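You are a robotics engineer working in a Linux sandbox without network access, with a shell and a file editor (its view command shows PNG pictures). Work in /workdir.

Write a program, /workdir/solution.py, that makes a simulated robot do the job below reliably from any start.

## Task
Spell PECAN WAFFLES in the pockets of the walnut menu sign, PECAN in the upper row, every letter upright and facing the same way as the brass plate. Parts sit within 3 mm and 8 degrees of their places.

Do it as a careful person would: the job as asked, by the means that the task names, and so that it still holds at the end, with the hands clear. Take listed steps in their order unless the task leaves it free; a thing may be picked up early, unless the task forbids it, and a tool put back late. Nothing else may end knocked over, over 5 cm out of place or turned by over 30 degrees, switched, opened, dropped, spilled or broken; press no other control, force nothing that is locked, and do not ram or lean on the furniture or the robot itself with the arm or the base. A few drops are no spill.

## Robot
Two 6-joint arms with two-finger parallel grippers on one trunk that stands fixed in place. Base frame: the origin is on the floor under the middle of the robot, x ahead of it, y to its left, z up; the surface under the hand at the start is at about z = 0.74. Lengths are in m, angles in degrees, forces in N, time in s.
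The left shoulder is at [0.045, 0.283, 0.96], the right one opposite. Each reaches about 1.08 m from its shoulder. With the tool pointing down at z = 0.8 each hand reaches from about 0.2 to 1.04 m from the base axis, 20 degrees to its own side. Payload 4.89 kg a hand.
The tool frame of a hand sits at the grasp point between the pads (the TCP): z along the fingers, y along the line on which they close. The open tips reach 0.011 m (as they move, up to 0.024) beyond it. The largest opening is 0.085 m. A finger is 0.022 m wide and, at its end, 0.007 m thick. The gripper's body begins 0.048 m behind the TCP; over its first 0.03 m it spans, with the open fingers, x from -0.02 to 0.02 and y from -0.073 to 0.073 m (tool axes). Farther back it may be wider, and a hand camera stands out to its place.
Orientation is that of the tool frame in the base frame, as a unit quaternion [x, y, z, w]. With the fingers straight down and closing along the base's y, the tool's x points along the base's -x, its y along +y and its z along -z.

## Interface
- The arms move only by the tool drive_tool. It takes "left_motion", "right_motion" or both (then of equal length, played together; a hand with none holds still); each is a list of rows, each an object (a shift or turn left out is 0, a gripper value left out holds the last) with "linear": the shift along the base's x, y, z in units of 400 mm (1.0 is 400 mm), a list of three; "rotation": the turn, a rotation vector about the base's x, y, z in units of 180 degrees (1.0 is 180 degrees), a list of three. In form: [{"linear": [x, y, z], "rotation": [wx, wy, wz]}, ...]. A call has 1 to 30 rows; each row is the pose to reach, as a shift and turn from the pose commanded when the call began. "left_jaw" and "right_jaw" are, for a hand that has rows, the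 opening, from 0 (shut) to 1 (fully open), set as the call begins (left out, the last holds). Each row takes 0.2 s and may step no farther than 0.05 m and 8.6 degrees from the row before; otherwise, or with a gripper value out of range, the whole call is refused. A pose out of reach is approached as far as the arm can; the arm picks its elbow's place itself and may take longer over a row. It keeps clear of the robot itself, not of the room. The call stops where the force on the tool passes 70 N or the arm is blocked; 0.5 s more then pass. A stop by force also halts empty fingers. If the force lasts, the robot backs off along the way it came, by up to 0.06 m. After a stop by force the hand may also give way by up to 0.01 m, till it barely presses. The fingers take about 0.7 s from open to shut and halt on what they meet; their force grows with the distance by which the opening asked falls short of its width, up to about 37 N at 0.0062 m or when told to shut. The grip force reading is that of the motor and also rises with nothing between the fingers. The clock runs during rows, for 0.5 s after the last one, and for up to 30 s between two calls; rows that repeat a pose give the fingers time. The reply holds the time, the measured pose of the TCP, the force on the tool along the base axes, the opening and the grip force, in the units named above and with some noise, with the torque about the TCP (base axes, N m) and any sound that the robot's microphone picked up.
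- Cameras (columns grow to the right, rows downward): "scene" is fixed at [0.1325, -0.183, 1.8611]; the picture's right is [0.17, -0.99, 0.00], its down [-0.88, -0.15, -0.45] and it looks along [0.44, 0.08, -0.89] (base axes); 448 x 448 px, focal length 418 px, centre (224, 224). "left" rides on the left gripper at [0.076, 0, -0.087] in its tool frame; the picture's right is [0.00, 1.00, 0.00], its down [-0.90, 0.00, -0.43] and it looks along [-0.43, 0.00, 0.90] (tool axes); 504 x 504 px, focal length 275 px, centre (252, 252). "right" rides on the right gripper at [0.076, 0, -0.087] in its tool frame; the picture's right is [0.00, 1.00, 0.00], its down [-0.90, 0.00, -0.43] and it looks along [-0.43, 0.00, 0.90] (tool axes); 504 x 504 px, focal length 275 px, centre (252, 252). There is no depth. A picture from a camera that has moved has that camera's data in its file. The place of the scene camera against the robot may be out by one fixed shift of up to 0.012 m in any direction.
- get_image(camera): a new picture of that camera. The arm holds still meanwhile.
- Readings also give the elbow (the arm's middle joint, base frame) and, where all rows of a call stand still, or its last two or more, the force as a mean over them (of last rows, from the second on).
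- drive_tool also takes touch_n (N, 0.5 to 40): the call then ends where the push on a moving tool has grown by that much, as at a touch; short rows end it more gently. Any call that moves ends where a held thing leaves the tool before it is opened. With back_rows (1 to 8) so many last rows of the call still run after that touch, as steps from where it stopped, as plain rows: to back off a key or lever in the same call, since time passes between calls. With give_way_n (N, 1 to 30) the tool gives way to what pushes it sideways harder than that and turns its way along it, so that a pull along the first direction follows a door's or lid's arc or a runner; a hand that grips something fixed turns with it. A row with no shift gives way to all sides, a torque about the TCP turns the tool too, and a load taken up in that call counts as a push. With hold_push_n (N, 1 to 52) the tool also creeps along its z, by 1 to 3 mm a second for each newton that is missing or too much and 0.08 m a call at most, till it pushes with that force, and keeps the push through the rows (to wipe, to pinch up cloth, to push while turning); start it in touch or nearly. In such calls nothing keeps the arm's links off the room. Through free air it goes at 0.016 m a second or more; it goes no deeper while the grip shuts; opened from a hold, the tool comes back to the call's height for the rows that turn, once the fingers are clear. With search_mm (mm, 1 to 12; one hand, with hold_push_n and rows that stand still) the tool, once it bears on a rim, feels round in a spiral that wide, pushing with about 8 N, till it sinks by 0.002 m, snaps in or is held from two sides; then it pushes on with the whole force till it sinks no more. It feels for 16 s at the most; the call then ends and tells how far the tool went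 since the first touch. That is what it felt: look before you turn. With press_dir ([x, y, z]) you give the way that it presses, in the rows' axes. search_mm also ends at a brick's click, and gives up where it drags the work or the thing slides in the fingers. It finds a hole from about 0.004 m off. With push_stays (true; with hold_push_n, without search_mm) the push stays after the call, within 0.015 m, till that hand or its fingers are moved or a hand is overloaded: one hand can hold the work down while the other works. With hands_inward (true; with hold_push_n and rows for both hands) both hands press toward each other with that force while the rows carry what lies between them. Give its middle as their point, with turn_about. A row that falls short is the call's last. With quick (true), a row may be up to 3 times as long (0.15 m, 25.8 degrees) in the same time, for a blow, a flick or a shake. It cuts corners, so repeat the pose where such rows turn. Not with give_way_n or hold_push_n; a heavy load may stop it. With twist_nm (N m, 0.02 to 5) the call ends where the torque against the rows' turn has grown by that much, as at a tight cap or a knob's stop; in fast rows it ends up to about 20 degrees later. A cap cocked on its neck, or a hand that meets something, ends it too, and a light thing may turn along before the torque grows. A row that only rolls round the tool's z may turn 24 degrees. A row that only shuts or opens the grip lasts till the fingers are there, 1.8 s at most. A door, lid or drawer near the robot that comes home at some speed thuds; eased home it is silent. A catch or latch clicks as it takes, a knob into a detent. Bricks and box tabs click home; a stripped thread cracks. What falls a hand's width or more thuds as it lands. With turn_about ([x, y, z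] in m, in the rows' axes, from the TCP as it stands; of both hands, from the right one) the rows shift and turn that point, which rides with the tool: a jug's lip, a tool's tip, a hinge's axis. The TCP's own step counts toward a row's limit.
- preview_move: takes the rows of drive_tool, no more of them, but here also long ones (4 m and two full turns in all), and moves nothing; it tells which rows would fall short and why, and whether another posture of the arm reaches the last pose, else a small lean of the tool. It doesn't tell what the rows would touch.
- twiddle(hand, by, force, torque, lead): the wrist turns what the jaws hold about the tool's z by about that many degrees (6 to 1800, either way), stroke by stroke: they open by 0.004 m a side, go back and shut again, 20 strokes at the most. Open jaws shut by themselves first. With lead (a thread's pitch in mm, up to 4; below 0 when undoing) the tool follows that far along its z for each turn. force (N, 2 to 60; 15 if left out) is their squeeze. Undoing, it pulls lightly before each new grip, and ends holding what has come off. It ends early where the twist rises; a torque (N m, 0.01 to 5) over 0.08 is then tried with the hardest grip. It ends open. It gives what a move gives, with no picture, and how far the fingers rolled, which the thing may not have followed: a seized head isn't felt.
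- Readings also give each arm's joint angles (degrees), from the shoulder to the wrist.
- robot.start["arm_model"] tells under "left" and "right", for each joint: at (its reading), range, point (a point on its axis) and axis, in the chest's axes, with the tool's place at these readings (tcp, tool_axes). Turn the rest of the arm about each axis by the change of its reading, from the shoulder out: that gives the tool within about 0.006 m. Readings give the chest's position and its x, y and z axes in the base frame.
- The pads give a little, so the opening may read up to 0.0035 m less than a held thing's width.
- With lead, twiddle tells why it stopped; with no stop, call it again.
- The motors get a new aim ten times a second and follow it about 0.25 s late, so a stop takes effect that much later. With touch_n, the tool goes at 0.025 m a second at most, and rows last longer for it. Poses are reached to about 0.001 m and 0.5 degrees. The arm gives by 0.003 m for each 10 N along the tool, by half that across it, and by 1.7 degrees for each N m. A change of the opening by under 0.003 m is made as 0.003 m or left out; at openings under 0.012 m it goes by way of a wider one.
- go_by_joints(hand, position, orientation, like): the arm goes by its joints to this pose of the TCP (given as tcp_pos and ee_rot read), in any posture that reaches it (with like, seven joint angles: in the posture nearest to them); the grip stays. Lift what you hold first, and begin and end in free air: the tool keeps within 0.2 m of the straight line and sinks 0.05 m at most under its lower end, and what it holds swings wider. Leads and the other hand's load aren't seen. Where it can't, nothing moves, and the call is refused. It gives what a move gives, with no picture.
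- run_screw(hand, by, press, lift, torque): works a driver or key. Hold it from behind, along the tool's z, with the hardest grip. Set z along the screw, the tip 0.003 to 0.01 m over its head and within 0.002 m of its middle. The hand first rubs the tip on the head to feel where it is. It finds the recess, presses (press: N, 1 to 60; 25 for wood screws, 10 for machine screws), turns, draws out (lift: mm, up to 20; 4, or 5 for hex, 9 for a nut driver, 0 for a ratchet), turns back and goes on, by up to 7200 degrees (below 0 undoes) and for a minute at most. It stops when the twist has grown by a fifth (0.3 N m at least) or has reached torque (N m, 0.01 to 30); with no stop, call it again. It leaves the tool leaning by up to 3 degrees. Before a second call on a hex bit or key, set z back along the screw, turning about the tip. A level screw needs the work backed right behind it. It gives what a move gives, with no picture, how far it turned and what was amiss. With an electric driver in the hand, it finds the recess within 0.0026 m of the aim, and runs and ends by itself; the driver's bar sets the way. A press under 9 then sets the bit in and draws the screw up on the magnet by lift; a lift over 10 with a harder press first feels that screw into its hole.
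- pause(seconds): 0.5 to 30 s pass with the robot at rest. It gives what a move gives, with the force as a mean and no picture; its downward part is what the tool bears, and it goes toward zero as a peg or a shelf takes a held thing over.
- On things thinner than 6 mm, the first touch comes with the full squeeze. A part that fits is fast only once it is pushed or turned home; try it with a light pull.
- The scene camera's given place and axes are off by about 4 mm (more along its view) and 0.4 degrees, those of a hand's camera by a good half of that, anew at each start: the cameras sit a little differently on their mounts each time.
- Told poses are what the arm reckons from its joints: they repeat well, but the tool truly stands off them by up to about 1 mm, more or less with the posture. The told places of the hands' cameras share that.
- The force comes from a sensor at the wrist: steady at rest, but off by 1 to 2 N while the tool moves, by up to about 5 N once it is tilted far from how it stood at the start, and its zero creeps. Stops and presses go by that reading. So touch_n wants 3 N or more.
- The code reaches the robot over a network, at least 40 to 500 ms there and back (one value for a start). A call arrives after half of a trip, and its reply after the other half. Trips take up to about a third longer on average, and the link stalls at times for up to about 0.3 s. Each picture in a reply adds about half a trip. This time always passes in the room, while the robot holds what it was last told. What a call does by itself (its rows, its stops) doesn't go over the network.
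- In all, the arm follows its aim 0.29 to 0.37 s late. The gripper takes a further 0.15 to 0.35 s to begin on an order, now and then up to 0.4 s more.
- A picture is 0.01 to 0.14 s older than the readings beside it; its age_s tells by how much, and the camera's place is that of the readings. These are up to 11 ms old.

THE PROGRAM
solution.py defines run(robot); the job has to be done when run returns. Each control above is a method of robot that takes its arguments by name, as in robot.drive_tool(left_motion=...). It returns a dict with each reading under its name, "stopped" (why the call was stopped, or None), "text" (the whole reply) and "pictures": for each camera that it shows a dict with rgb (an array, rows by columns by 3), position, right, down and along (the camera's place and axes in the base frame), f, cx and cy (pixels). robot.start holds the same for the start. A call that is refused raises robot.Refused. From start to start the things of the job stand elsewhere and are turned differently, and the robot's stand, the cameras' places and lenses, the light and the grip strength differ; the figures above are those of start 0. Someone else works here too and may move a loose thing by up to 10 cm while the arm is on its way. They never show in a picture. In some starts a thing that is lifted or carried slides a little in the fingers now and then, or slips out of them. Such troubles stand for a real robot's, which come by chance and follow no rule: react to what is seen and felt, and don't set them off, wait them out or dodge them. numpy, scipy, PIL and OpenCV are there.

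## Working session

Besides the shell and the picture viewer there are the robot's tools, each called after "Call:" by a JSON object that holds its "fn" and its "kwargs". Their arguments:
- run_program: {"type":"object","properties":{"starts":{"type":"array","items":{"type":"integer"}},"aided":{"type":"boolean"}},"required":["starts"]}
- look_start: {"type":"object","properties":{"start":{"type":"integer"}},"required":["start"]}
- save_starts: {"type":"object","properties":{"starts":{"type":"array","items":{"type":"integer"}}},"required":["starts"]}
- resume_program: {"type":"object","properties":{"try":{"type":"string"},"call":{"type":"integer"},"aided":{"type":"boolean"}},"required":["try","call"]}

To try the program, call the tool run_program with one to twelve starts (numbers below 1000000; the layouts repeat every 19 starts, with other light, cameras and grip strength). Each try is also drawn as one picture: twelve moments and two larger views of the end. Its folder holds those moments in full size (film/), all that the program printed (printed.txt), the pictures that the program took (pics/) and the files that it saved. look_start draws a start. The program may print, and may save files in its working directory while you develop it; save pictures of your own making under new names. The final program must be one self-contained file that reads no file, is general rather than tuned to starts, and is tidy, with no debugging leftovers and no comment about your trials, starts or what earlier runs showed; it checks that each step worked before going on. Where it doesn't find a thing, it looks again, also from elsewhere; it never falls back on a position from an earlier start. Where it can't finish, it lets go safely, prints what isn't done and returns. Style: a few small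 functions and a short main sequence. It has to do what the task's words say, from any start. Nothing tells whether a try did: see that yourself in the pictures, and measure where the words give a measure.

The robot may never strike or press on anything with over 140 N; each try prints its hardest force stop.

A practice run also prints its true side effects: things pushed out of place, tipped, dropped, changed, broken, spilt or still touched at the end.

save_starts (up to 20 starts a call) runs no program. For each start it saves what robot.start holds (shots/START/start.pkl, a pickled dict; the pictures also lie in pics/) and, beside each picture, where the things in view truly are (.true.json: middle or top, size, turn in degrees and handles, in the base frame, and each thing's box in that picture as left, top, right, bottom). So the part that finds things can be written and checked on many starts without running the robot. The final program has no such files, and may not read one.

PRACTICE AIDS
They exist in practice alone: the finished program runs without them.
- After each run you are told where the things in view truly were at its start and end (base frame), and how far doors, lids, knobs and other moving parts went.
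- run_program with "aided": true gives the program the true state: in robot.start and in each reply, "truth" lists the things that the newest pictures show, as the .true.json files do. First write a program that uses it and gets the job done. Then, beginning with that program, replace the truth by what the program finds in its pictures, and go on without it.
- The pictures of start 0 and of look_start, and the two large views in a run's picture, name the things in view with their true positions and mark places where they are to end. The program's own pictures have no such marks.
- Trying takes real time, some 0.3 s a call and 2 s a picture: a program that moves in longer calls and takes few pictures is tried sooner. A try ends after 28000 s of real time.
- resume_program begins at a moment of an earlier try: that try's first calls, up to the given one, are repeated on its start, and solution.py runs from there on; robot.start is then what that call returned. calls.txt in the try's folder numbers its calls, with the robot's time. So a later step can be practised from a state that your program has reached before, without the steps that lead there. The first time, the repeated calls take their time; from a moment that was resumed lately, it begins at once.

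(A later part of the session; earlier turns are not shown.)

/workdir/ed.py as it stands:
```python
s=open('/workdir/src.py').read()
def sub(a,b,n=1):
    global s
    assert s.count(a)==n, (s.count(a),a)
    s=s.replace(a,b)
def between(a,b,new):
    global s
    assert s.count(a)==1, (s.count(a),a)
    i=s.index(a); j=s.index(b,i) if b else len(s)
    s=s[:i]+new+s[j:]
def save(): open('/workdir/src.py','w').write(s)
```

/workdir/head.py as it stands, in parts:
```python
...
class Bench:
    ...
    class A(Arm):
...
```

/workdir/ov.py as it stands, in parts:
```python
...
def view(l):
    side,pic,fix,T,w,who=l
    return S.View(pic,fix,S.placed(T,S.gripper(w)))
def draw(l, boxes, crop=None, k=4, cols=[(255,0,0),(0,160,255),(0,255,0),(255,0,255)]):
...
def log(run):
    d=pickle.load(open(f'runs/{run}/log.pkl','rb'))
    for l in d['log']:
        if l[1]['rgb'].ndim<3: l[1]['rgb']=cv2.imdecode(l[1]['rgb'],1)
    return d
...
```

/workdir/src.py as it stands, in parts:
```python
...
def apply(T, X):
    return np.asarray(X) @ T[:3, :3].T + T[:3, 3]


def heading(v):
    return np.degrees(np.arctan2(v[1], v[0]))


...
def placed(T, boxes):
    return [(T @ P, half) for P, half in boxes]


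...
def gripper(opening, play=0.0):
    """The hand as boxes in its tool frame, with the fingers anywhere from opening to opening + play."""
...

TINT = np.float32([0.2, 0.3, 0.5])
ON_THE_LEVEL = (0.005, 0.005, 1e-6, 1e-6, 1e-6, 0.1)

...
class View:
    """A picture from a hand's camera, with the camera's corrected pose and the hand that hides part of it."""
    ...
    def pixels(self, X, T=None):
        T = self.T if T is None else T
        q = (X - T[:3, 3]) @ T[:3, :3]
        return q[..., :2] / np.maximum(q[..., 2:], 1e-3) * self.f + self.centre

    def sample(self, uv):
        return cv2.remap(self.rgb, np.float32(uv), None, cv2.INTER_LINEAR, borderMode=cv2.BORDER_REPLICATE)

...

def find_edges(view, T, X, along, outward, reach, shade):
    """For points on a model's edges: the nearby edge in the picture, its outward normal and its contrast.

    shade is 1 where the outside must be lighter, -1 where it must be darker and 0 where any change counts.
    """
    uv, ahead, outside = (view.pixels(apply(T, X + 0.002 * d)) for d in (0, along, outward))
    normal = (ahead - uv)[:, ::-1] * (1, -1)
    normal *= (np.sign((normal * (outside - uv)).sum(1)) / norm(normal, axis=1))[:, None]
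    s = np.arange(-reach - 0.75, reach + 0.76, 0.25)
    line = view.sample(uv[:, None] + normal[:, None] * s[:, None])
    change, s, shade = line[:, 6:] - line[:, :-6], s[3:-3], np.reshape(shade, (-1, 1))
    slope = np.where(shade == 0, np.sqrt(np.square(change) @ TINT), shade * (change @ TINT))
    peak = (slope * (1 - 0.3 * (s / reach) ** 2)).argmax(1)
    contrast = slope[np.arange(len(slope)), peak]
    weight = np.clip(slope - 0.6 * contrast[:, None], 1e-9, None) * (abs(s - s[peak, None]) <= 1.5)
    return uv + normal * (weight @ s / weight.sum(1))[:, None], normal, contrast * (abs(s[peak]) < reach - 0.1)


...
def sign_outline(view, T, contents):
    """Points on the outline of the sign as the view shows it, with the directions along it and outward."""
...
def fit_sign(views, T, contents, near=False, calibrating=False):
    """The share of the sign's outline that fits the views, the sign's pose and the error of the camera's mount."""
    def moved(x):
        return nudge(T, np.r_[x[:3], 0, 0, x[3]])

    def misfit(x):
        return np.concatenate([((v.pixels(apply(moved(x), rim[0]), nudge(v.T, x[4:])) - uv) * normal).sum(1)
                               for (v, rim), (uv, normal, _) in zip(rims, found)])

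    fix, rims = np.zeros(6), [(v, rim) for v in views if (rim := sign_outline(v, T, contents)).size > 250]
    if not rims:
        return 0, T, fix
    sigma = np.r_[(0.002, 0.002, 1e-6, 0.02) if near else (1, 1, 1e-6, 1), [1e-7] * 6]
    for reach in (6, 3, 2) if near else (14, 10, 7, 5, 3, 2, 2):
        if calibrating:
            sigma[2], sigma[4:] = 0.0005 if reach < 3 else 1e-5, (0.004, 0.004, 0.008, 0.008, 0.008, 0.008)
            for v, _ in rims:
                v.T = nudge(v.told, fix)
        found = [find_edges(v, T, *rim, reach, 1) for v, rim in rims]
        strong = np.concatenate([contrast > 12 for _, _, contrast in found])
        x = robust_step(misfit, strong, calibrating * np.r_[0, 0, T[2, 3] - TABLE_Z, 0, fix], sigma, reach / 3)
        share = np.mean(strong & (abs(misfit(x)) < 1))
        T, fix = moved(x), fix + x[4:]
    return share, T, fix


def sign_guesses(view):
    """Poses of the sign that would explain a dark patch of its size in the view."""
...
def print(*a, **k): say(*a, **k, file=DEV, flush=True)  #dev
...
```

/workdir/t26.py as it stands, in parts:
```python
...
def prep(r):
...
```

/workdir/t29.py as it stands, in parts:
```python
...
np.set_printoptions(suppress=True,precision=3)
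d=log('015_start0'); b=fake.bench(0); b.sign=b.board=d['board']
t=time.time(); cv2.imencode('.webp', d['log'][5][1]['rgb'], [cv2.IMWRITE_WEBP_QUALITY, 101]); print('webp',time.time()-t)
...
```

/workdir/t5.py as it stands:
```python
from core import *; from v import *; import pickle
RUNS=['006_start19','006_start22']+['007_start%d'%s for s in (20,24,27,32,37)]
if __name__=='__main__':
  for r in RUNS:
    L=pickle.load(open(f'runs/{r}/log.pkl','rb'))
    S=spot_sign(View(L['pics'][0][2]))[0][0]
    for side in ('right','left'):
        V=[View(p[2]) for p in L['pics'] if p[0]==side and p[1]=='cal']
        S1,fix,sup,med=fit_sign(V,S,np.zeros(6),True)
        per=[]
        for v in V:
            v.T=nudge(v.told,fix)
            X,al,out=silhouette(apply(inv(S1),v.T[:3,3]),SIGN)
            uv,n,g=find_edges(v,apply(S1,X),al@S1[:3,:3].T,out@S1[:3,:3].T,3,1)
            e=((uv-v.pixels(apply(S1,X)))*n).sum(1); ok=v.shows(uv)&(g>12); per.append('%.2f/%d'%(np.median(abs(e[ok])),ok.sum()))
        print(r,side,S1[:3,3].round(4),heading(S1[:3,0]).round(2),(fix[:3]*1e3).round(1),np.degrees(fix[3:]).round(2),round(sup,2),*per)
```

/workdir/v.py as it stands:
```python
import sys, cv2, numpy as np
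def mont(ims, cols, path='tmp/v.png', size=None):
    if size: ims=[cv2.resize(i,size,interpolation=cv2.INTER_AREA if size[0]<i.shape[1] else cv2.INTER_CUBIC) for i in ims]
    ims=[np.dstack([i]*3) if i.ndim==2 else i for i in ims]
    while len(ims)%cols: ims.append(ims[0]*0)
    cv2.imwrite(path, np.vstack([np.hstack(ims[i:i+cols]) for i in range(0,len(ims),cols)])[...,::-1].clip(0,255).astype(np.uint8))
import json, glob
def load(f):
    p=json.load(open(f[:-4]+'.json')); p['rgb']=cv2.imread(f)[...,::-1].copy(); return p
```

```bash
cd /workdir && sed -n 720,1000p src.py; cat ov.py; cat dv.sh; cat build.sh; cat fake.py
```

```text
    def search(self, point, doubtful=None):
        """Look for tiles around a point, from four sides and never twice from the same ones."""
        self.searches += 1
        shifts = [turn(UP, 35 * self.searches + k) @ (0.06, 0.06, 0) for k in (0, 90, 180, 270)]
        stations = [hand_down((*point[:2], TABLE_Z + SCAN_HEIGHT) + shift) for shift in shifts]
        self.scan(self.views_from(self.nearest_arm(point), stations), point, 0.2, doubtful)

    def inspect(self):
        """Look at what stands in the sign."""
        places = [(-0.12, 0.09), (0.02, 0.12), (0.08, 0.04), (0.08, -0.04), (0.02, -0.12), (-0.12, -0.09)]
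        arm = self.nearest_arm(self.sign[:3, 3])
        views = self.views_from(arm, [self.sign @ hand_down((x, y, SCAN_HEIGHT)) for x, y in places])
        self.track_sign(arm, views)
        self.scan(views, self.sign[:3, 3], 0.2)

    def confirm(self, tile, view):
        """Bring a tile's pose up to date from a close view; where it is not found there, search, and return False."""
        blockers = self.obstacles(tile)
        starts = [tile.T] + [pose(turn(UP, angle) @ (0.004, 0, 0)) @ tile.T for angle in (0, 120, 240)]
        fits = [fit_tile([view], T, blockers, ON_THE_LEVEL, (5, 3, 2, 2), shade=0) for T in starts]
        T, upper, overall = max(fits, key=lambda fit: fit[2] - 10 * apart(fit[0], tile.T)[0])
        print('     confirm %.2f/%.2f' % (upper, overall), np.round((T - tile.T)[:2, 3] * 1e3, 1), round(apart(T, tile.T)[1], 1), '#%d' % (len(LOG) - 1))  #dev
        NOTE[len(LOG) - 1] = [tile.T, T]  #dev
        if overall < 0.6:
            self.search(tile.T[:3, 3], tile)
            return False
        tile.T = T
        tile.read([view], blockers)
        return True

    def examine(self, tile):
        """Look at the tile from where its unread faces show best."""
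        arm, blockers, centre = self.nearest_arm(tile.T[:3, 3]), self.obstacles(), tile.T[:3, 3]
        open_flips = tile.evidence.max(1, keepdims=True) > tile.evidence.max() - 0.3
        options = []
        for yaw, elevation, distance in product(range(0, 360, 20), (35, 48, 62), (0.18, 0.22, 0.28)):
            eye = centre + turn(UP, yaw) @ turn(Y_AXIS, elevation) @ (-distance, 0, 0)
            clarity = np.minimum(tile.clarity(eye, arm.f, self.obstacles(tile)), 1.5)
            gain = (clarity * (1.1 - tile.seen) * open_flips).sum() * all(norm(eye - old) > 0.05 for old in tile.looks)
            options.append((gain, eye, hand_down(eye, yaw, max(52 - elevation, 0)) @ pose(-arm.mount[:3, 3])))
        for _, eye, T in sorted(options, key=lambda option: -option[0]):
            if arm.reaches(T) and gap(arm.boxes(T, OPEN), blockers) > 0.01:
                tile.looks.append(eye)
                self.take(arm).rise(LOOK_HEIGHT)
                arm.jaw(OPEN)
                if arm.travel(T) and arm.move(T, touch_n=5):
                    self.confirm(tile, arm.look())
                print('  examined', describe(self, tile))  #dev
                return
        tile.looks.append(centre)

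    def sits_in(self, tile, pocket):
        distance, angle = apart(tile.pose, self.sign @ pocket)
        return distance < 0.003 and angle < 6

    def filled(self, letter, pocket):
        return any(self.sits_in(tile, pocket) and tile.letter == letter for tile in self.tiles)

    def tile_for(self, letter, pocket):
        """The best tile to use for a pocket; tiles in doubt are examined, and the table is searched if there is none."""
        places = [(x, y) for x in (-0.2, 0.02, 0.24) for y in (-0.45, -0.15, 0.15, 0.45)]
        for _ in range(30):
            spare = [t for t in self.tiles if not any(t.letter == l and self.sits_in(t, P) for l, P in POCKETS)]
            known = [t for t in spare if t.letter == letter]
            if known:
                return min(known, key=lambda t: apart(t.T, self.sign @ pocket)[0] + len(t.failed) + (t.pose[2, 2] < 0.9))
            unsure = sorted((t for t in spare if not t.letter and t.doubt(letter) < 0.15),
                            key=lambda t: (len(t.looks) >= 3, -t.evidence[:, ALPHABET.index(letter)].max()))
            if unsure and len(unsure[0].looks) >= 3:
                return unsure[0]
            if unsure:
                self.examine(unsure[0])
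            elif places:
                self.search(apply(self.board, (*places.pop(0), 0)))
            else:
                break
        return None


# ---------------------------------------------------------------- handling tiles

def holds(bench, tile, T):
    """The cost of each pair of arm and grip with which the tile can be taken or set down at T."""
    obstacles, costs = bench.obstacles(tile), {}
    for arm, (i, grip) in product(bench.arms, enumerate(GRIPS)):
        tool = T @ grip.T
        if tool[2, 2] < -0.55 and arm.reaches(tool):
            room = gap(arm.boxes(tool, grip.width, 0.008), obstacles)
            _, roll, stretch, _ = arm.posture(tool)
            if room > 0.001:
                costs[arm, i] = grip.cost + 100 * max(0.006 - room, 0) + 0.1 * (roll / 160) ** 2 + 0.2 * stretch
    return costs


def stopovers(bench, tile):
    """Poses in the sign's frame in which the tile could be set down on free table, to be gripped anew."""
    others = [t.T[:3, 3] for t in bench.tiles if t is not tile] + tile.refused
    spots = [(x, y, 0) for x in (-0.17, -0.22) for y in (0, 0.1, -0.1, 0.2, -0.2)]
    spot = max(spots, key=lambda p: min([norm(apply(bench.board, p) - q) for q in others] + [0.13]))
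    rests = [np.eye(3)] + [turn(axis, angle) for axis in (X_AXIS, Y_AXIS) for angle in (90, -90)]
    return [inv(bench.sign) @ bench.board @ pose(spot + UP * (abs(R[2]) @ TILE), turn(UP, yaw) @ R)
            for R in rests for yaw in (0, 90, 180, 270)]


def next_step(bench, tile, pocket):
    """Arm, grip and target of the first step on the cheapest way to the pocket."""
    def cheapest(here, onward):
        return min(((1 + cost + there[key] + rest, key, T) for T, there, rest in onward for key, cost in here.items()
                    if key in there), key=lambda step: step[0], default=(np.inf, None, None))

    start = {key: cost + 0.7 * tile.failed.count(key) for key, cost in holds(bench, tile, tile.pose).items()}
    finish = {key: cost for key, cost in holds(bench, tile, bench.sign @ pocket).items() if GRIPS[key[1]].T[2, 2] < -0.99}
    onward = [(pocket, finish, 0)] if tile.letter else []
    if cheapest(start, onward)[0] > 2:
        stops = [(T, holds(bench, tile, bench.sign @ T)) for T in stopovers(bench, tile)]
        for _ in range(3):
            onward += [(T, here, cheapest(here, onward + [(pocket, finish, 0)])[0]) for T, here in stops]
    cost, key, stop = cheapest(start, onward)
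    return (*key, stop) if cost < np.inf else None


def pick(bench, tile, arm, grip):
    """Take the tile, checking its place twice on the way down; True if it is in the fingers."""
    reading = tile.letter, tile.evidence.max(1).argmax()
    roomy = gap(arm.boxes(tile.pose @ grip.T, grip.width, 0.02), bench.obstacles(tile)) > 0.0025
    bench.take(arm).rise(LOOK_HEIGHT)
    arm.jaw(grip.width + (0.02 if roomy else 0.009))
    if not arm.travel(tile.pose @ grip.T, LOOK_HEIGHT + 0.02):
        return False
    for lift in (0.034, 0):
        if not bench.confirm(tile, arm.look()) or reading != (tile.letter, tile.evidence.max(1).argmax()):
            return False
        if not lift:
            arm.move(raised(tile.pose @ grip.T, arm.T[2, 3] - (tile.pose @ grip.T)[2, 3]))
        if not arm.move(raised(tile.pose @ grip.T, lift), 0.03, touch_n=5):
            break
    else:
        arm.jaw(0)
    print('     grip', arm.width, arm.reply[arm.side + '_grasp_force'], arm.reply[arm.side + '_wrist_force'], np.round((inv(tile.pose @ grip.T) @ arm.T)[:3, 3] * 1e3, 1))  #dev
    if not arm.holds(grip.width):
        arm.jaw(grip.width + 0.009)
        bench.search(tile.T[:3, 3], tile)
        return False
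    arm.load = inv(grip.T)
    bench.tiles.remove(tile)
    return True


def take_aim(bench, arm, into_sign):
    """From over the target, see where the sign stands and how the tile sits in the fingers."""
    view = arm.look()
    tool = arm.T
    if into_sign:
        bench.track_sign(arm, [view])
    view.hand = placed(tool, gripper(arm.width))
    seen, share = fit_held(view, tool, arm.load)
    NOTE[len(LOG) - 1] = [arm.T @ arm.load, arm.T @ seen]  #dev
    print('     in hand %.2f' % share, np.round((seen - arm.load)[:3, 3] * 1e3, 1), round(apart(seen, arm.load)[1], 1), '#%d' % (len(LOG) - 1))  #dev
    if share > 0.7:
        arm.load = seen


def lower(arm, tool, depth):
    """Go down by feel to the tool pose, at which the tile is so deep in a pocket; True if it got there."""
    def height():
        return arm.T[2, 3] - tool[2, 3]

    if not (arm.move(raised(tool, depth + 0.05)) and arm.move(raised(tool, depth + 0.004), 0.03, touch_n=5)):
        return False
    if depth:
        arm.move(raised(tool, depth - 0.0075), 0.012, give_way_n=1.5)
        print('     give', np.round((arm.T - tool)[:3, 3] * 1e3, 1), arm.reply[arm.side + '_wrist_force'], round(apart(arm.T, tool)[1], 1))  #dev
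    arm.move(raised(arm.T, -height() - 0.004), 0.012, touch_n=6)
    print('     down', np.round((arm.T - tool)[:3, 3] * 1e3, 1), arm.reply[arm.side + '_wrist_force'], arm.width, '' if arm.stopped else 'NO TOUCH')  #dev
    for _ in range(3):
        if 0.005 < height() < depth + 0.004 and arm.width > 0.008:
            arm.feel_in()
            print('     felt', np.round((arm.T - tool)[:3, 3] * 1e3, 1), (arm.stopped or '')[31:70])  #dev
    return height() <= 0.005


def set_down(bench, arm, grip, target):
    """Carry the tile to the target in the sign's frame; True if it was let go there."""
    (_,), (depth,) = bench.ground((bench.sign @ target)[None, :3, 3])
    for _ in range(3):
        if not (arm.travel(bench.sign @ target @ inv(arm.load), CARRY_HEIGHT) and arm.holds(grip.width)):
            return False
        take_aim(bench, arm, depth > 0)
        tool = bench.sign @ target @ inv(arm.load)
        if arm.travel(tool, CARRY_HEIGHT) and lower(arm, tool, depth) and arm.holds(grip.width):
            arm.jaw(grip.width + 0.009)
            arm.load = None
            return True
    return False


def shift_tile(bench, tile, pocket):
    """Bring the tile one step nearer to the pocket, and see where it ends."""
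    step = next_step(bench, tile, pocket)
    if step is None:
        print('  no step')  #dev
        return bench.search(tile.T[:3, 3], tile)
    arm, i, target = step
    print('  step', describe(bench, tile), arm.side, 'grip', i, round(GRIPS[i].width, 3), 'lean', round(np.degrees(np.arccos(-min(1, max(-1, (tile.pose @ GRIPS[i].T)[2, 2]))))), 'pocket' if target is pocket else 'stop up %.0f' % target[2, 2], 't', arm.reply['clock'])  #dev
    if not pick(bench, tile, arm, GRIPS[i]):
        tile.failed.append((arm, i))
        return
    while not set_down(bench, arm, GRIPS[i], target):
        arm.jaw(0)
        if not arm.holds(GRIPS[i].width):
            print('  LOST', arm.T[:3, 3].round(3), arm.width)  #dev
            arm.load = None
            return bench.search(arm.T[:3, 3])
        tile.refused.append((bench.sign @ target)[:3, 3])
        spare = [T for T in stopovers(bench, tile) if (arm, i) in holds(bench, tile, bench.sign @ T)]
        if not spare or len(tile.refused) > 6:
            raise Stuck('a tile would not go down')
        target = spare[0]
    tile.T, tile.looks, tile.failed = bench.sign @ target @ inv(tile.pose) @ tile.T, [], []
    bench.tiles.append(tile)
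    arm.rise(LOOK_HEIGHT + 0.02)
    view = arm.look()
    if target is pocket:
        bench.track_sign(arm, [view])
    bench.confirm(tile, view)


def fill(bench, letter, pocket):
    for _ in range(5):
        if bench.filled(letter, pocket):
            return
        tile = bench.tile_for(letter, pocket)
        if tile is None:
            return
        shift_tile(bench, tile, pocket)


LOG, NOTE, SIGNS, MEAS, say, DEV = [], {}, {}, [], print, open('dev.txt', 'w') if __name__ != 'src' else None  #dev
def print(*a, **k): say(*a, **k, file=DEV, flush=True)  #dev
def describe(bench, t):  #dev
    P = inv(bench.sign) @ t.pose  #dev
    k = abs(P[2, :3]).argmax()  #dev
    return '%s%s(%d,%d,%d%s)' % (t.letter or ALPHABET[t.evidence.max(0).argmax()].lower(), ['_=', '<>', '^v'][k][int(P[2, k] < 0)].replace('^', ''), *np.round(P[:3, 3] * 1e3), '' if abs(P[2, k]) > .999 else ',tilt%d' % np.degrees(np.arccos(abs(P[2, k]))))  #dev
def run(robot):
    bench = Bench(robot)
    try:
        bench.get_bearings()
        bench.survey()
        for _ in range(1):
            for letter, pocket in POCKETS:
                fill(bench, letter, pocket)
            bench.inspect()
            if all(bench.filled(letter, pocket) for letter, pocket in POCKETS):
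                break
    except (Stuck, robot.Refused) as trouble:
        print('Stopped:', trouble)
    finally:  #dev
        __import__('pickle').dump({'log': LOG, 'note': NOTE, 'sign': bench.sign, 'signs': SIGNS, 'board': bench.board, 'tiles': [t.T for t in bench.tiles]}, open('log.pkl', 'wb'))  #dev
    for arm in bench.arms:
        arm.travel(arm.home)
    missing = [letter for letter, pocket in POCKETS if bench.sign is None or not bench.filled(letter, pocket)]
    print('Not done: ' + ' '.join(missing) if missing else 'The sign reads PECAN WAFFLES.')
    say('missing', missing, 'searches', bench.searches)  #dev
import pickle, sys, numpy as np, cv2
from itertools import product
from v import *
import src as S
from numpy.linalg import inv
def view(l):
    side,pic,fix,T,w,who=l
    return S.View(pic,fix,S.placed(T,S.gripper(w)))
def draw(l, boxes, crop=None, k=4, cols=[(255,0,0),(0,160,255),(0,255,0),(255,0,255)]):
    v=view(l); im=cv2.resize(np.array(l[1]['rgb']),None,fx=k,fy=k,interpolation=cv2.INTER_CUBIC)
    for n,(T,h) in enumerate(boxes):
        C=np.array(list(product((-1,1),repeat=3)))
        for i in range(8):
            for j in range(i):
                if abs(C[i]-C[j]).sum()==2:
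                    P=S.apply(T,C[[i,j]]*h)
                    if ((P-v.eye)@v.T[:3,2]).min()<0.01: continue
                    a,b=(v.pixels(P)+.5)*k-.5
                    cv2.line(im,tuple(np.int32(a*16)),tuple(np.int32(b*16)),cols[n%len(cols)],1,cv2.LINE_AA,4)
    if crop: x,y,w,h=crop; im=im[y*k:(y+h)*k,x*k:(x+w)*k]
    return im

def log(run):
    d=pickle.load(open(f'runs/{run}/log.pkl','rb'))
    for l in d['log']:
        if l[1]['rgb'].ndim<3: l[1]['rgb']=cv2.imdecode(l[1]['rgb'],1)
    return d
def show(d,idx,k=1,crop=None,cols=3):
    mont([draw(d['log'][i],[(T,S.TILE) for T in d['note'].get(i,[])],crop,k) for i in idx],cols)
def signview(d,i,k=1):
    l=d['log'][i]; T0,T,cont,sh,load=d['signs'][i]; v=view(l)
    if load is not None: v.hand=v.hand+[(l[3]@load,S.TILE+.003)]
    rim=S.sign_outline(v,T,cont); uv,n,c=S.find_edges(v,T,*rim,2,1); p=v.pixels(S.apply(T,rim[0]))
    e=((p-uv)*n).sum(1); im=draw(l,[],None,k)
    for q,ci,ei in zip(p,c,e): cv2.circle(im,tuple(np.int32((q+.5)*k)),1,(0,255,0) if ci>12 and abs(ei)<1 else (255,0,0) if ci>12 else (0,0,255),-1)
    return im
#!/bin/bash
# compact view of a dev log: one line a step
sed -E 's/ +/ /g; s/\[ /[/g; s/ \]/]/g' runs/$1/dev.txt | awk '/^ (confirm|grip|in hand|sign|give|down|felt|stop:|short)/{printf " |%s",$0; next}{printf "\n%s",$0}END{print ""}' | sed -E 's/confirm/c/g; s/\[[-0-9.]+, [-0-9.]+, [-0-9.]+\] ?//g; s/ 0\.([0-9][0-9])/ .\1/g; s/in hand/ih/g'
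#!/bin/bash
cd /workdir
if [ "$1" = dev ]; then cp src.py solution.py; else grep -v '#dev$' src.py > solution.py; fi
python3 -m py_compile solution.py && wc -l solution.py
import pickle, numpy as np, src as S
class R:
    class Refused(Exception): pass
    def __init__(s,n): s.start=pickle.load(open(f'shots/{n%19}/start.pkl','rb'))
def bench(n): return S.Bench(R(n))
```

```bash
cd /workdir && cat > t30.py <<'E'
from ov import *
d=log('015_start0')
print(len(d['log']), sorted(d['signs']))
import collections
for i in sorted(d['signs']):
    l=d['log'][i]; T0,T,cont,sh,load=d['signs'][i]; v=view(l)
    T=d['board']
    if load is not None: v.hand=v.hand+[(l[3]@load,S.TILE+.003)]
    rim=S.sign_outline(v,T,cont); uv,n,c=S.find_edges(v,T,*rim,5,1); p=v.pixels(S.apply(T,rim[0]))
    e=((uv-p)*n).sum(1)
    g=collections.defaultdict(list)
    for X,al,out,ei,ci in zip(*rim,e,c):
        key=tuple(np.round(np.where(abs(al)>.5,np.nan,X*1000),0))
        g[str([None if np.isnan(k) else int(k) for k in key]).replace('None','*').replace(' ','')].append((ei,ci))
    eye=S.apply(inv(T),v.eye)
    print(i,l[0][0],l[5][:4],(eye*1e3).round(0),'%.2f'%sh,' '.join('%s:%.1f/%d(%d)'%(k,*np.median(x,0),len(x)) for k,x in g.items() if len(x)>7))
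E
python3 t30.py
```

```text
108 [27, 28, 32, 33, 36, 37, 40, 41, 44, 45, 48, 49, 52, 53, 64, 65, 74, 75, 82, 83, 100, 101, 107]
27 r take [-30.  47. 274.] 0.51 [*,154,12]:0.3/68(8) [-52,*,12]:4.4/10(38) [-51,*,34]:3.3/11(36) [50,*,68]:-0.3/45(25)
28 r shif [-32.  46. 258.] 0.48 [*,154,12]:-0.0/60(8) [-52,*,12]:4.5/9(37) [-51,*,34]:4.4/10(35) [50,*,68]:-0.6/48(25)
32 r take [-31.   5. 273.] 0.69 [*,154,12]:0.4/64(8) [-52,*,12]:1.7/16(48) [-51,*,34]:1.6/16(46) [50,*,68]:-0.5/44(35)
33 r shif [-30.   9. 260.] 0.60 [-52,*,12]:1.8/15(47) [-51,*,34]:1.6/16(45) [50,*,68]:-0.5/47(34)
36 r take [-30. -35. 273.] 0.78 [-52,*,12]:1.1/16(53) [-51,*,34]:0.9/16(48) [50,*,68]:0.0/45(44)
37 r shif [-31. -35. 258.] 0.71 [-52,*,12]:1.4/17(52) [-51,*,34]:1.3/17(47) [50,*,68]:-0.1/45(44)
40 r take [-31. -75. 273.] 0.90 [-52,*,12]:1.2/18(49) [-51,*,34]:1.2/18(46) [50,*,68]:-0.2/46(43)
41 r shif [-31. -74. 259.] 0.75 [-52,*,12]:0.6/18(48) [-51,*,34]:0.4/18(48) [50,*,68]:0.2/49(40)
44 r take [ -32. -116.  274.] 0.72 [*,-154,12]:-0.2/58(8) [-52,*,12]:1.4/25(38) [*,-152,34]:-0.5/34(11) [-51,*,34]:1.5/25(34) [50,*,68]:-0.1/49(33) [50,-112,*]:-0.7/40(11)
45 r shif [ -30. -114.  260.] 0.70 [*,-154,12]:-0.5/55(8) [-52,*,12]:0.9/24(43) [*,-152,34]:-0.9/39(11) [-51,*,34]:0.7/24(38) [50,*,68]:-0.0/46(30) [50,-112,*]:-0.8/40(11)
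48 l take [-27.  -1. 272.] 0.81 [*,-154,12]:-0.2/78(8) [-52,*,12]:0.9/27(48) [-51,*,34]:0.6/27(46) [50,*,68]:0.0/52(36)
49 l shif [-27.  -3. 258.] 0.79 [-52,*,12]:1.3/28(48) [*,-152,34]:-0.3/47(9) [-51,*,34]:0.8/28(46) [50,*,68]:-0.2/55(35)
52 r take [ -30. -199.  273.] 0.85 [*,-154,8]:-0.9/56(20) [-52,*,12]:0.6/27(18) [-51,*,34]:0.2/27(15) [50,*,68]:0.2/46(14) [50,-112,*]:-1.1/75(11)
53 r shif [ -31. -198.  258.] 0.84 [*,-154,8]:-1.2/54(20) [-52,*,12]:0.7/21(22) [-51,*,34]:0.5/22(18) [50,*,68]:0.3/44(11) [50,-112,*]:-1.2/70(11)
64 l take [-51.  44. 272.] 0.96 [-52,*,12]:0.3/55(61) [*,-112,68]:-0.2/65(8) [50,*,68]:-0.5/65(30)
65 l shif [-51.  41. 258.] 0.99 [-52,*,12]:0.3/56(61) [*,-112,68]:0.2/60(8) [50,*,68]:-0.3/58(32)
74 r take [ 30.  77. 273.] 1.00 [-51,*,34]:0.2/39(17) [50,*,68]:-0.2/38(32)
75 r shif [ 30.  78. 257.] 1.00 [*,-112,68]:0.1/34(8) [50,*,68]:0.5/40(31)
82 r take [ 30.  34. 273.] 1.00 [-51,*,34]:0.4/27(17) [50,*,68]:-0.1/36(42)
83 r shif [ 30.  37. 257.] 1.00 [50,*,68]:0.2/40(40)
100 r take [  25. -158.  273.] 1.00 [*,-154,8]:-1.0/56(20) [-51,*,34]:-0.1/49(38) [50,*,68]:0.1/28(11) [50,-112,*]:-1.2/70(8)
101 r shif [  27. -159.  258.] 0.96 [*,-154,8]:-0.5/55(20) [50,*,68]:0.3/36(33) [50,-112,*]:-1.0/70(8)
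107 r view [-196.  -87.  299.] 0.90 [-52,*,8]:-0.6/47(61) [*,-152,34]:0.1/41(11) [*,-112,68]:-0.0/39(8)
```

```bash
cd /workdir && cat > t31.py <<'E'
from ov import *
d=log('015_start0')
ims=[]
for i in (27,32,48,74):
    l=d['log'][i]; v=view(l); T=d['board']
    eye=S.apply(inv(T),v.eye)
    c=v.pixels(S.apply(T,[[-.0506,eye[1]-0.085,.034]]))[0].astype(int)
    crop=(max(min(c[0]-40,424),0),max(min(c[1]-30,444),0),80,60)
    ims+= [draw(l,[],crop,6), draw(l,S.placed(T,S.SIGN),crop,6)]
mont(ims,2)
E
python3 t31.py
```

```text
(no output)
```

View /workdir/tmp/v.png

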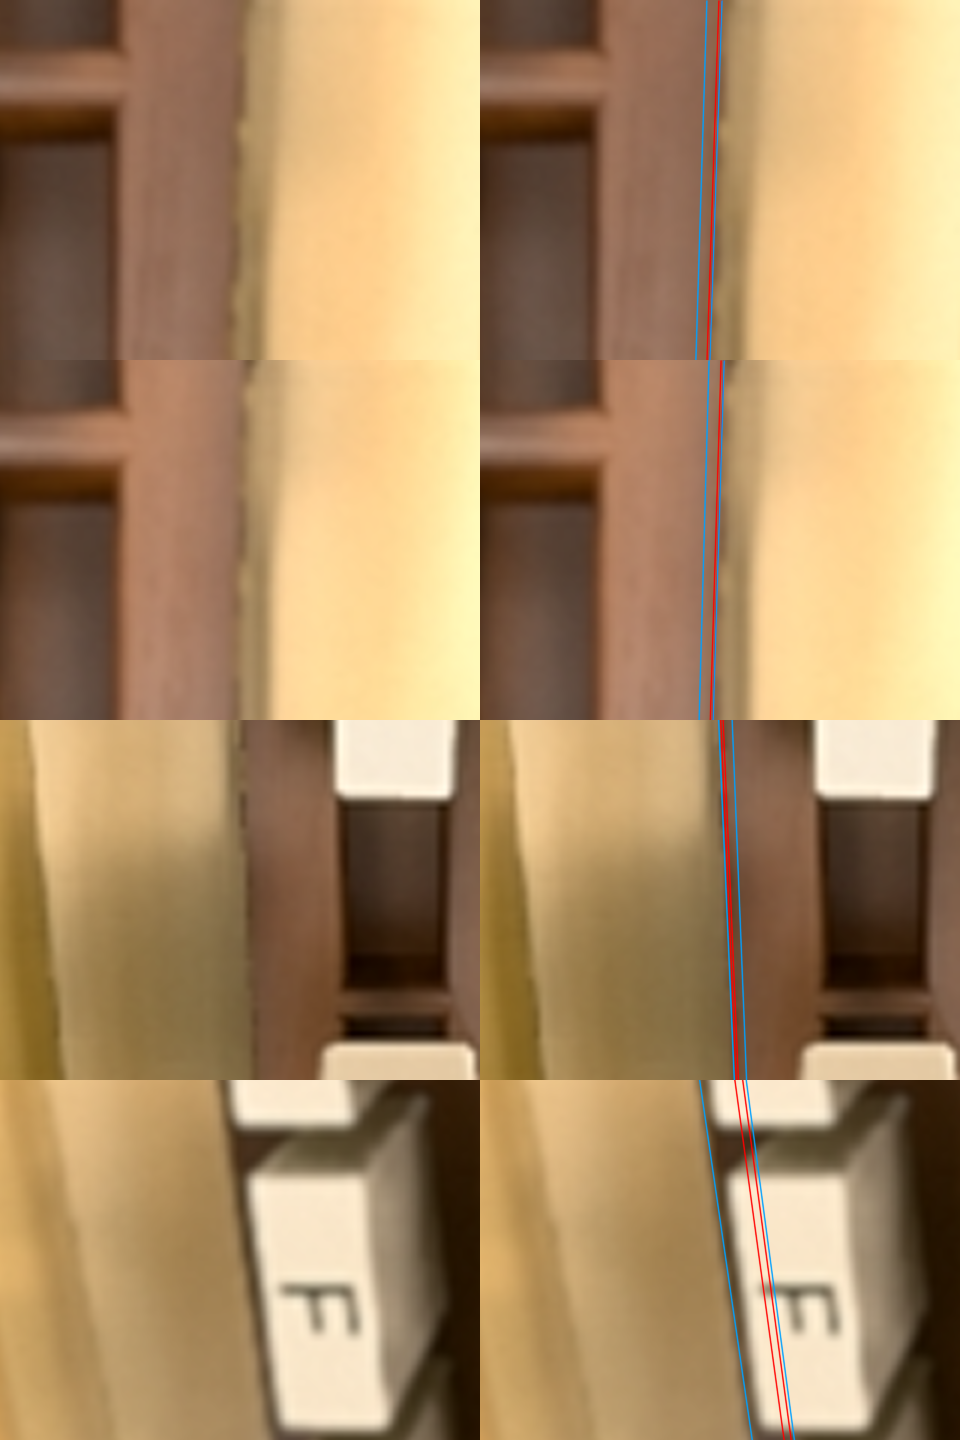

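```bash
cd /workdir && ls -la runs/*/log.pkl; cat t26.py; cat t6.py | head -30
```

```text
-rw-r--r-- 1 agent agent 22119149 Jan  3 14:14 runs/005_start3/log.pkl
-rw-r--r-- 1 agent agent 27457201 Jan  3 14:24 runs/006_start19/log.pkl
-rw-r--r-- 1 agent agent 25932039 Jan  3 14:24 runs/006_start21/log.pkl
-rw-r--r-- 1 agent agent 25169467 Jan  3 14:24 runs/006_start22/log.pkl
-rw-r--r-- 1 agent agent 25169504 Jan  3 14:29 runs/007_start20/log.pkl
-rw-r--r-- 1 agent agent 26694620 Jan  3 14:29 runs/007_start24/log.pkl
-rw-r--r-- 1 agent agent 25169467 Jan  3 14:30 runs/007_start27/log.pkl
-rw-r--r-- 1 agent agent 28982360 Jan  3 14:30 runs/007_start32/log.pkl
-rw-r--r-- 1 agent agent 25169464 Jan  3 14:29 runs/007_start37/log.pkl
-rw-r--r-- 1 agent agent  3050480 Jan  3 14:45 runs/008_start1/log.pkl
-rw-r--r-- 1 agent agent 25931479 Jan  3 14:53 runs/009_start1/log.pkl
-rw-r--r-- 1 agent agent 21158717 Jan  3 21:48 runs/015_start0/log.pkl
import pickle, time, numpy as np, src as S, fake
RUNS=['006_start19','006_start22']+['007_start%d'%s for s in (20,24,27,32,37)]
def prep(r):
    L=pickle.load(open(f'runs/{r}/log.pkl','rb')); b=fake.bench(int(r.split('start')[1])); V={}
    mk=lambda p,fix: S.View(p[2],fix,S.placed(p[3],S.gripper(.085)))
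    v=mk(L['pics'][0],np.zeros(6))
    sh,T,_=max((S.fit_sign([v],T,[],calibrating=True) for T in list(S.sign_guesses(v))),key=lambda f:f[0]); T0=T
    for side in ('right','left'):
        s2,T,fix=S.fit_sign([mk(p,np.zeros(6)) for p in L['pics'] if p[0]==side and p[1]=='cal'],T,[],calibrating=True)
        V[side]=[mk(p,fix) for p in L['pics'] if p[0]==side and p[1]=='survey']
    print(r,'find %.2f cal %.2f first-vs-cal %.1fmm'%(sh,s2,1e3*S.apart(T,T0)[0]))
    b.sign=b.board=T
    return b,V
if __name__=='__main__':
  for r in RUNS:
    b,V=prep(r); t=time.time()
    for side,sg in (('left',1),('right',-1)): b.scan(V[side],S.apply(b.board,(-.03,.3*sg,0)),.3)
    print(len(b.tiles),'%.0fs'%(time.time()-t))
from tiles import *; from v import *; import pickle,time,sys
from t5 import RUNS
def data(r):
    L=pickle.load(open(f'runs/{r}/log.pkl','rb'))
    S=spot_sign(View(L['pics'][0][2]))[0][0]; out={}
    for side in ('right','left'):
        S1,fix,sup,med=fit_sign([View(p[2]) for p in L['pics'] if p[0]==side and p[1]=='cal'],S,np.zeros(6),True)
        out[side]=(S1,fix,[View(p[2],fix) for p in L['pics'] if p[0]==side and p[1]=='survey'],[(View(p[2],fix),p[3]) for p in L['pics'] if p[0]==side and p[1]=='close'])
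    T={}
    for t in L['truth'].values():
        if 'tile' in t['name'] and not any(np.linalg.norm(np.subtract(t['centre'],k))<.005 for k in T): T[tuple(t['centre'])]=t
    return out,list(T.values())
if __name__=='__main__':
  for r in RUNS:
    D,T=data(r)
    for side,sg in (('right',-1),('left',1)):
        S,fix,V,_=D[side]; t0=time.time()
        H=sorted(sweep(V,apply(S,np.array([-.04,sg*.3,0])),.3,np.arange(.755,.85,.004)),key=lambda h:-h[0])
        mine=[t for t in T if (apply(inv(S),np.array(t['centre']))[1]>0)==(sg>0)]
        o=[];used=set()
        for t in mine:
            d=[np.linalg.norm(h[1][:3,3]-t['centre']) for h in H]; k=int(np.argmin(d)); used.add(k)
            o.append('%s:%.2f/%.0f'%(t['name'][7],H[k][0],d[k]*1e3))
        print(r[4:],side[0],'%.1fs'%(time.time()-t0),*o,'| false',len(H)-len(used),[round(float(h[0]),2) for k,h in enumerate(H) if k not in used][:3])
```

```bash
cd /workdir && cat > t32.py <<'E'
from ov import *
import t26, pickle
d=log('015_start0')
sets={}
V=[]
for i in sorted(d['signs'])[:14]:
    l=d['log'][i]; T0,T,cont,sh,load=d['signs'][i]; v=view(l)
    if load is not None: v.hand=v.hand+[(l[3]@load,S.TILE+.003)]
    V.append((v,d['board'],cont))
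sets['hover']=V
for r in t26.RUNS:
    L=pickle.load(open(f'runs/{r}/log.pkl','rb'))
    mk=lambda p,fix: S.View(p[2],fix,S.placed(p[3],S.gripper(.085)))
    v=mk(L['pics'][0],np.zeros(6))
    sh,T,_=max((S.fit_sign([v],T,[],calibrating=True) for T in list(S.sign_guesses(v))),key=lambda f:f[0])
    for side in ('right','left'):
        s2,T,fix=S.fit_sign([mk(p,np.zeros(6)) for p in L['pics'] if p[0]==side and p[1]=='cal'],T,[],calibrating=True)
        sets[r[9:]+side[0]]=[(mk(p,fix),T,[]) for p in L['pics'] if p[0]==side and p[1]=='cal']
pickle.dump(sets,open('tmp/sets.pkl','wb'))
for name,V in sets.items():
    ins=[];outs=[]
    for v,T,cont in V:
        rim=S.sign_outline(v,T,cont); uv,n,c=S.find_edges(v,T,*rim,3,1); p=v.pixels(S.apply(T,rim[0]))
        ins.append(v.sample((p-2*n)[None])[0]); outs.append(v.sample((p+2*n)[None])[0])
    I,O=np.concatenate(ins),np.concatenate(outs)
    q=lambda A:' '.join(str(A[np.argsort(A[:,1])[int(len(A)*f)-10:int(len(A)*f)+10]].mean(0).astype(int)) for f in (.1,.5,.9))
    print(name,'in',q(I),'out',q(O))
E
python3 t32.py
```

```text
hover in [101  70  43] [145 107  81] [187 142 112] out [133 106  65] [166 135  94] [254 230 178]
19r in [56 36 14] [103  71  44] [128  99  76] out [131 105  60] [172 142  94] [224 189 134]
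19l in [54 30  4] [97 65 39] [126  95  71] out [111  82  36] [171 137  90] [220 183 129]
22r in [79 46 21] [157 107  80] [201 145 117] out [161 131  95] [247 201 150] [254 224 176]
22l in [66 36 10] [162 112  86] [207 158 138] out [125  98  56] [249 210 161] [254 240 196]
20r in [54 33 15] [118  89  71] [146 118 104] out [137 119  87] [202 179 140] [246 221 176]
20l in [59 42 21] [131 107  89] [167 143 123] out [97 85 51] [211 194 150] [252 243 197]
24r in [70 43 12] [125  89  60] [152 120  95] out [128 101  56] [212 174 119] [253 219 156]
24l in [66 42 15] [125  85  54] [153 117  91] out [127 101  56] [208 172 118] [254 231 166]
27r in [38 25 10] [102  74  59] [144 108  88] out [87 72 38] [186 155 115] [230 197 156]
27l in [51 35 21] [115  79  57] [150 116  97] out [136 110  73] [183 152 109] [236 200 150]
32r in [40 30 23] [113  86  73] [150 125 114] out [121 103  76] [198 175 138] [237 213 174]
32l in [56 38 27] [131  97  77] [161 133 118] out [157 132  94] [216 187 143] [254 230 181]
37r in [67 45 22] [151 114  83] [187 156 130] out [152 127  87] [233 199 144] [251 220 169]
37l in [48 32  7] [138 103  73] [179 143 112] out [106  86  43] [232 198 142] [253 225 176]
```

```bash
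cd /workdir && cat > t33.py <<'E'
from ov import *
import pickle
sets=pickle.load(open('tmp/sets.pkl','rb'))
for tint in ((.2,.3,.5),(0,1,0),(-.6,1.6,-.4),(-1,2,-.5),(-.8,2,-.9),(-1.2,2.4,-1),(-1,2,-1),(-1,1.6,0)):
    S.TINT=np.float32(tint); o=[]
    for name,V in sets.items():
        R=[]
        for v,T,cont in V:
            sh,T1,_=S.fit_sign([v],T,cont,near=True); D=inv(T)@T1
            R.append((sh,D[0,3]*1e3,D[1,3]*1e3,S.heading(D[:3,0])))
        R=np.array(R)
        if name=='hover': h='hover share %.2f min %.2f mean %s sd %s'%(R[:,0].mean(),R[:,0].min(),R[:,1:].mean(0).round(2),R[:,1:].std(0).round(2))
        else: o.append(R)
    R=np.concatenate(o)
    print(tint,h,'| cal %.2f min %.2f'%(R[:,0].mean(),R[:,0].min()),R[:,1:].mean(0).round(2),R[:,1:].std(0).round(2))
E
python3 t33.py 2>/dev/null
```

```text
(0.2, 0.3, 0.5) hover share 0.76 min 0.48 mean [-0.21  0.56 -0.26] sd [0.35 0.28 0.14] | cal 0.97 min 0.85 [-0.   -0.05  0.  ] [0.07 0.41 0.04]
(0, 1, 0) hover share 0.83 min 0.59 mean [-0.2   0.56 -0.26] sd [0.33 0.28 0.12] | cal 0.97 min 0.86 [ 0.   -0.05 -0.  ] [0.08 0.41 0.03]
(-0.6, 1.6, -0.4) hover share 0.86 min 0.64 mean [-0.13  0.55 -0.23] sd [0.29 0.27 0.1 ] | cal 0.97 min 0.85 [ 0.02 -0.06 -0.  ] [0.08 0.42 0.03]
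(-1, 2, -0.5) hover share 0.89 min 0.72 mean [-0.08  0.55 -0.23] sd [0.28 0.27 0.1 ] | cal 0.97 min 0.85 [ 0.02 -0.07  0.  ] [0.08 0.42 0.03]
(-0.8, 2, -0.9) hover share 0.92 min 0.77 mean [-0.05  0.54 -0.2 ] sd [0.25 0.26 0.09] | cal 0.97 min 0.83 [ 0.03 -0.04 -0.  ] [0.09 0.47 0.04]
(-1.2, 2.4, -1) hover share 0.97 min 0.80 mean [ 0.03  0.54 -0.18] sd [0.25 0.26 0.1 ] | cal 0.95 min 0.74 [ 0.05 -0.08  0.  ] [0.1  0.41 0.04]
(-1, 2, -1) hover share 0.47 min 0.01 mean [ 0.06  0.39 -0.1 ] sd [0.22 0.26 0.1 ] | cal 0.56 min 0.10 [-0.08  0.17 -0.05] [0.21 0.57 0.11]
(-1, 1.6, 0) hover share 0.78 min 0.54 mean [-0.08  0.57 -0.25] sd [0.31 0.28 0.11] | cal 0.96 min 0.80 [ 0.01 -0.07  0.  ] [0.07 0.42 0.03]
```

```bash
cd /workdir && cat > e.py <<'E'
from ed import *
sub("TINT = np.float32([0.2, 0.3, 0.5])\n","""PALE = np.float32([0.2, 0.3, 0.5])
YELLOW = np.float32([-1.2, 2.7, -1.1])  # parts the board from the walnut, in shadow as well
""")
sub("def find_edges(view, T, X, along, outward, reach, shade):","def find_edges(view, T, X, along, outward, reach, shade, tint=PALE):")
sub("np.sqrt(np.square(change) @ TINT), shade * (change @ TINT))","np.sqrt(np.square(change) @ PALE), shade * (change @ tint))")
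sub("find_edges(v, T, *rim, reach, 1) for","find_edges(v, T, *rim, reach, 1, YELLOW) for")
save()
E
python3 e.py; sed -i 's/^for tint in .*/for tint in ((-1.2,2.7,-1.1),):/' t33.py; python3 t33.py; python3 - <<'E'
import t26
for r in t26.RUNS: t26.prep(r)
E
```

```text
(-1.2, 2.7, -1.1) hover share 0.97 min 0.89 mean [-0.04  0.54 -0.2 ] sd [0.27 0.27 0.11] | cal 0.98 min 0.86 [ 0.03 -0.07  0.  ] [0.09 0.41 0.04]
006_start19 find 0.99 cal 0.96 first-vs-cal 1.3mm
006_start22 find 1.00 cal 0.99 first-vs-cal 0.8mm
007_start20 find 1.00 cal 0.94 first-vs-cal 1.7mm
007_start24 find 0.97 cal 0.98 first-vs-cal 2.4mm
007_start27 find 0.97 cal 0.98 first-vs-cal 1.9mm
007_start32 find 0.99 cal 0.99 first-vs-cal 3.0mm
007_start37 find 0.99 cal 0.98 first-vs-cal 1.9mm
```

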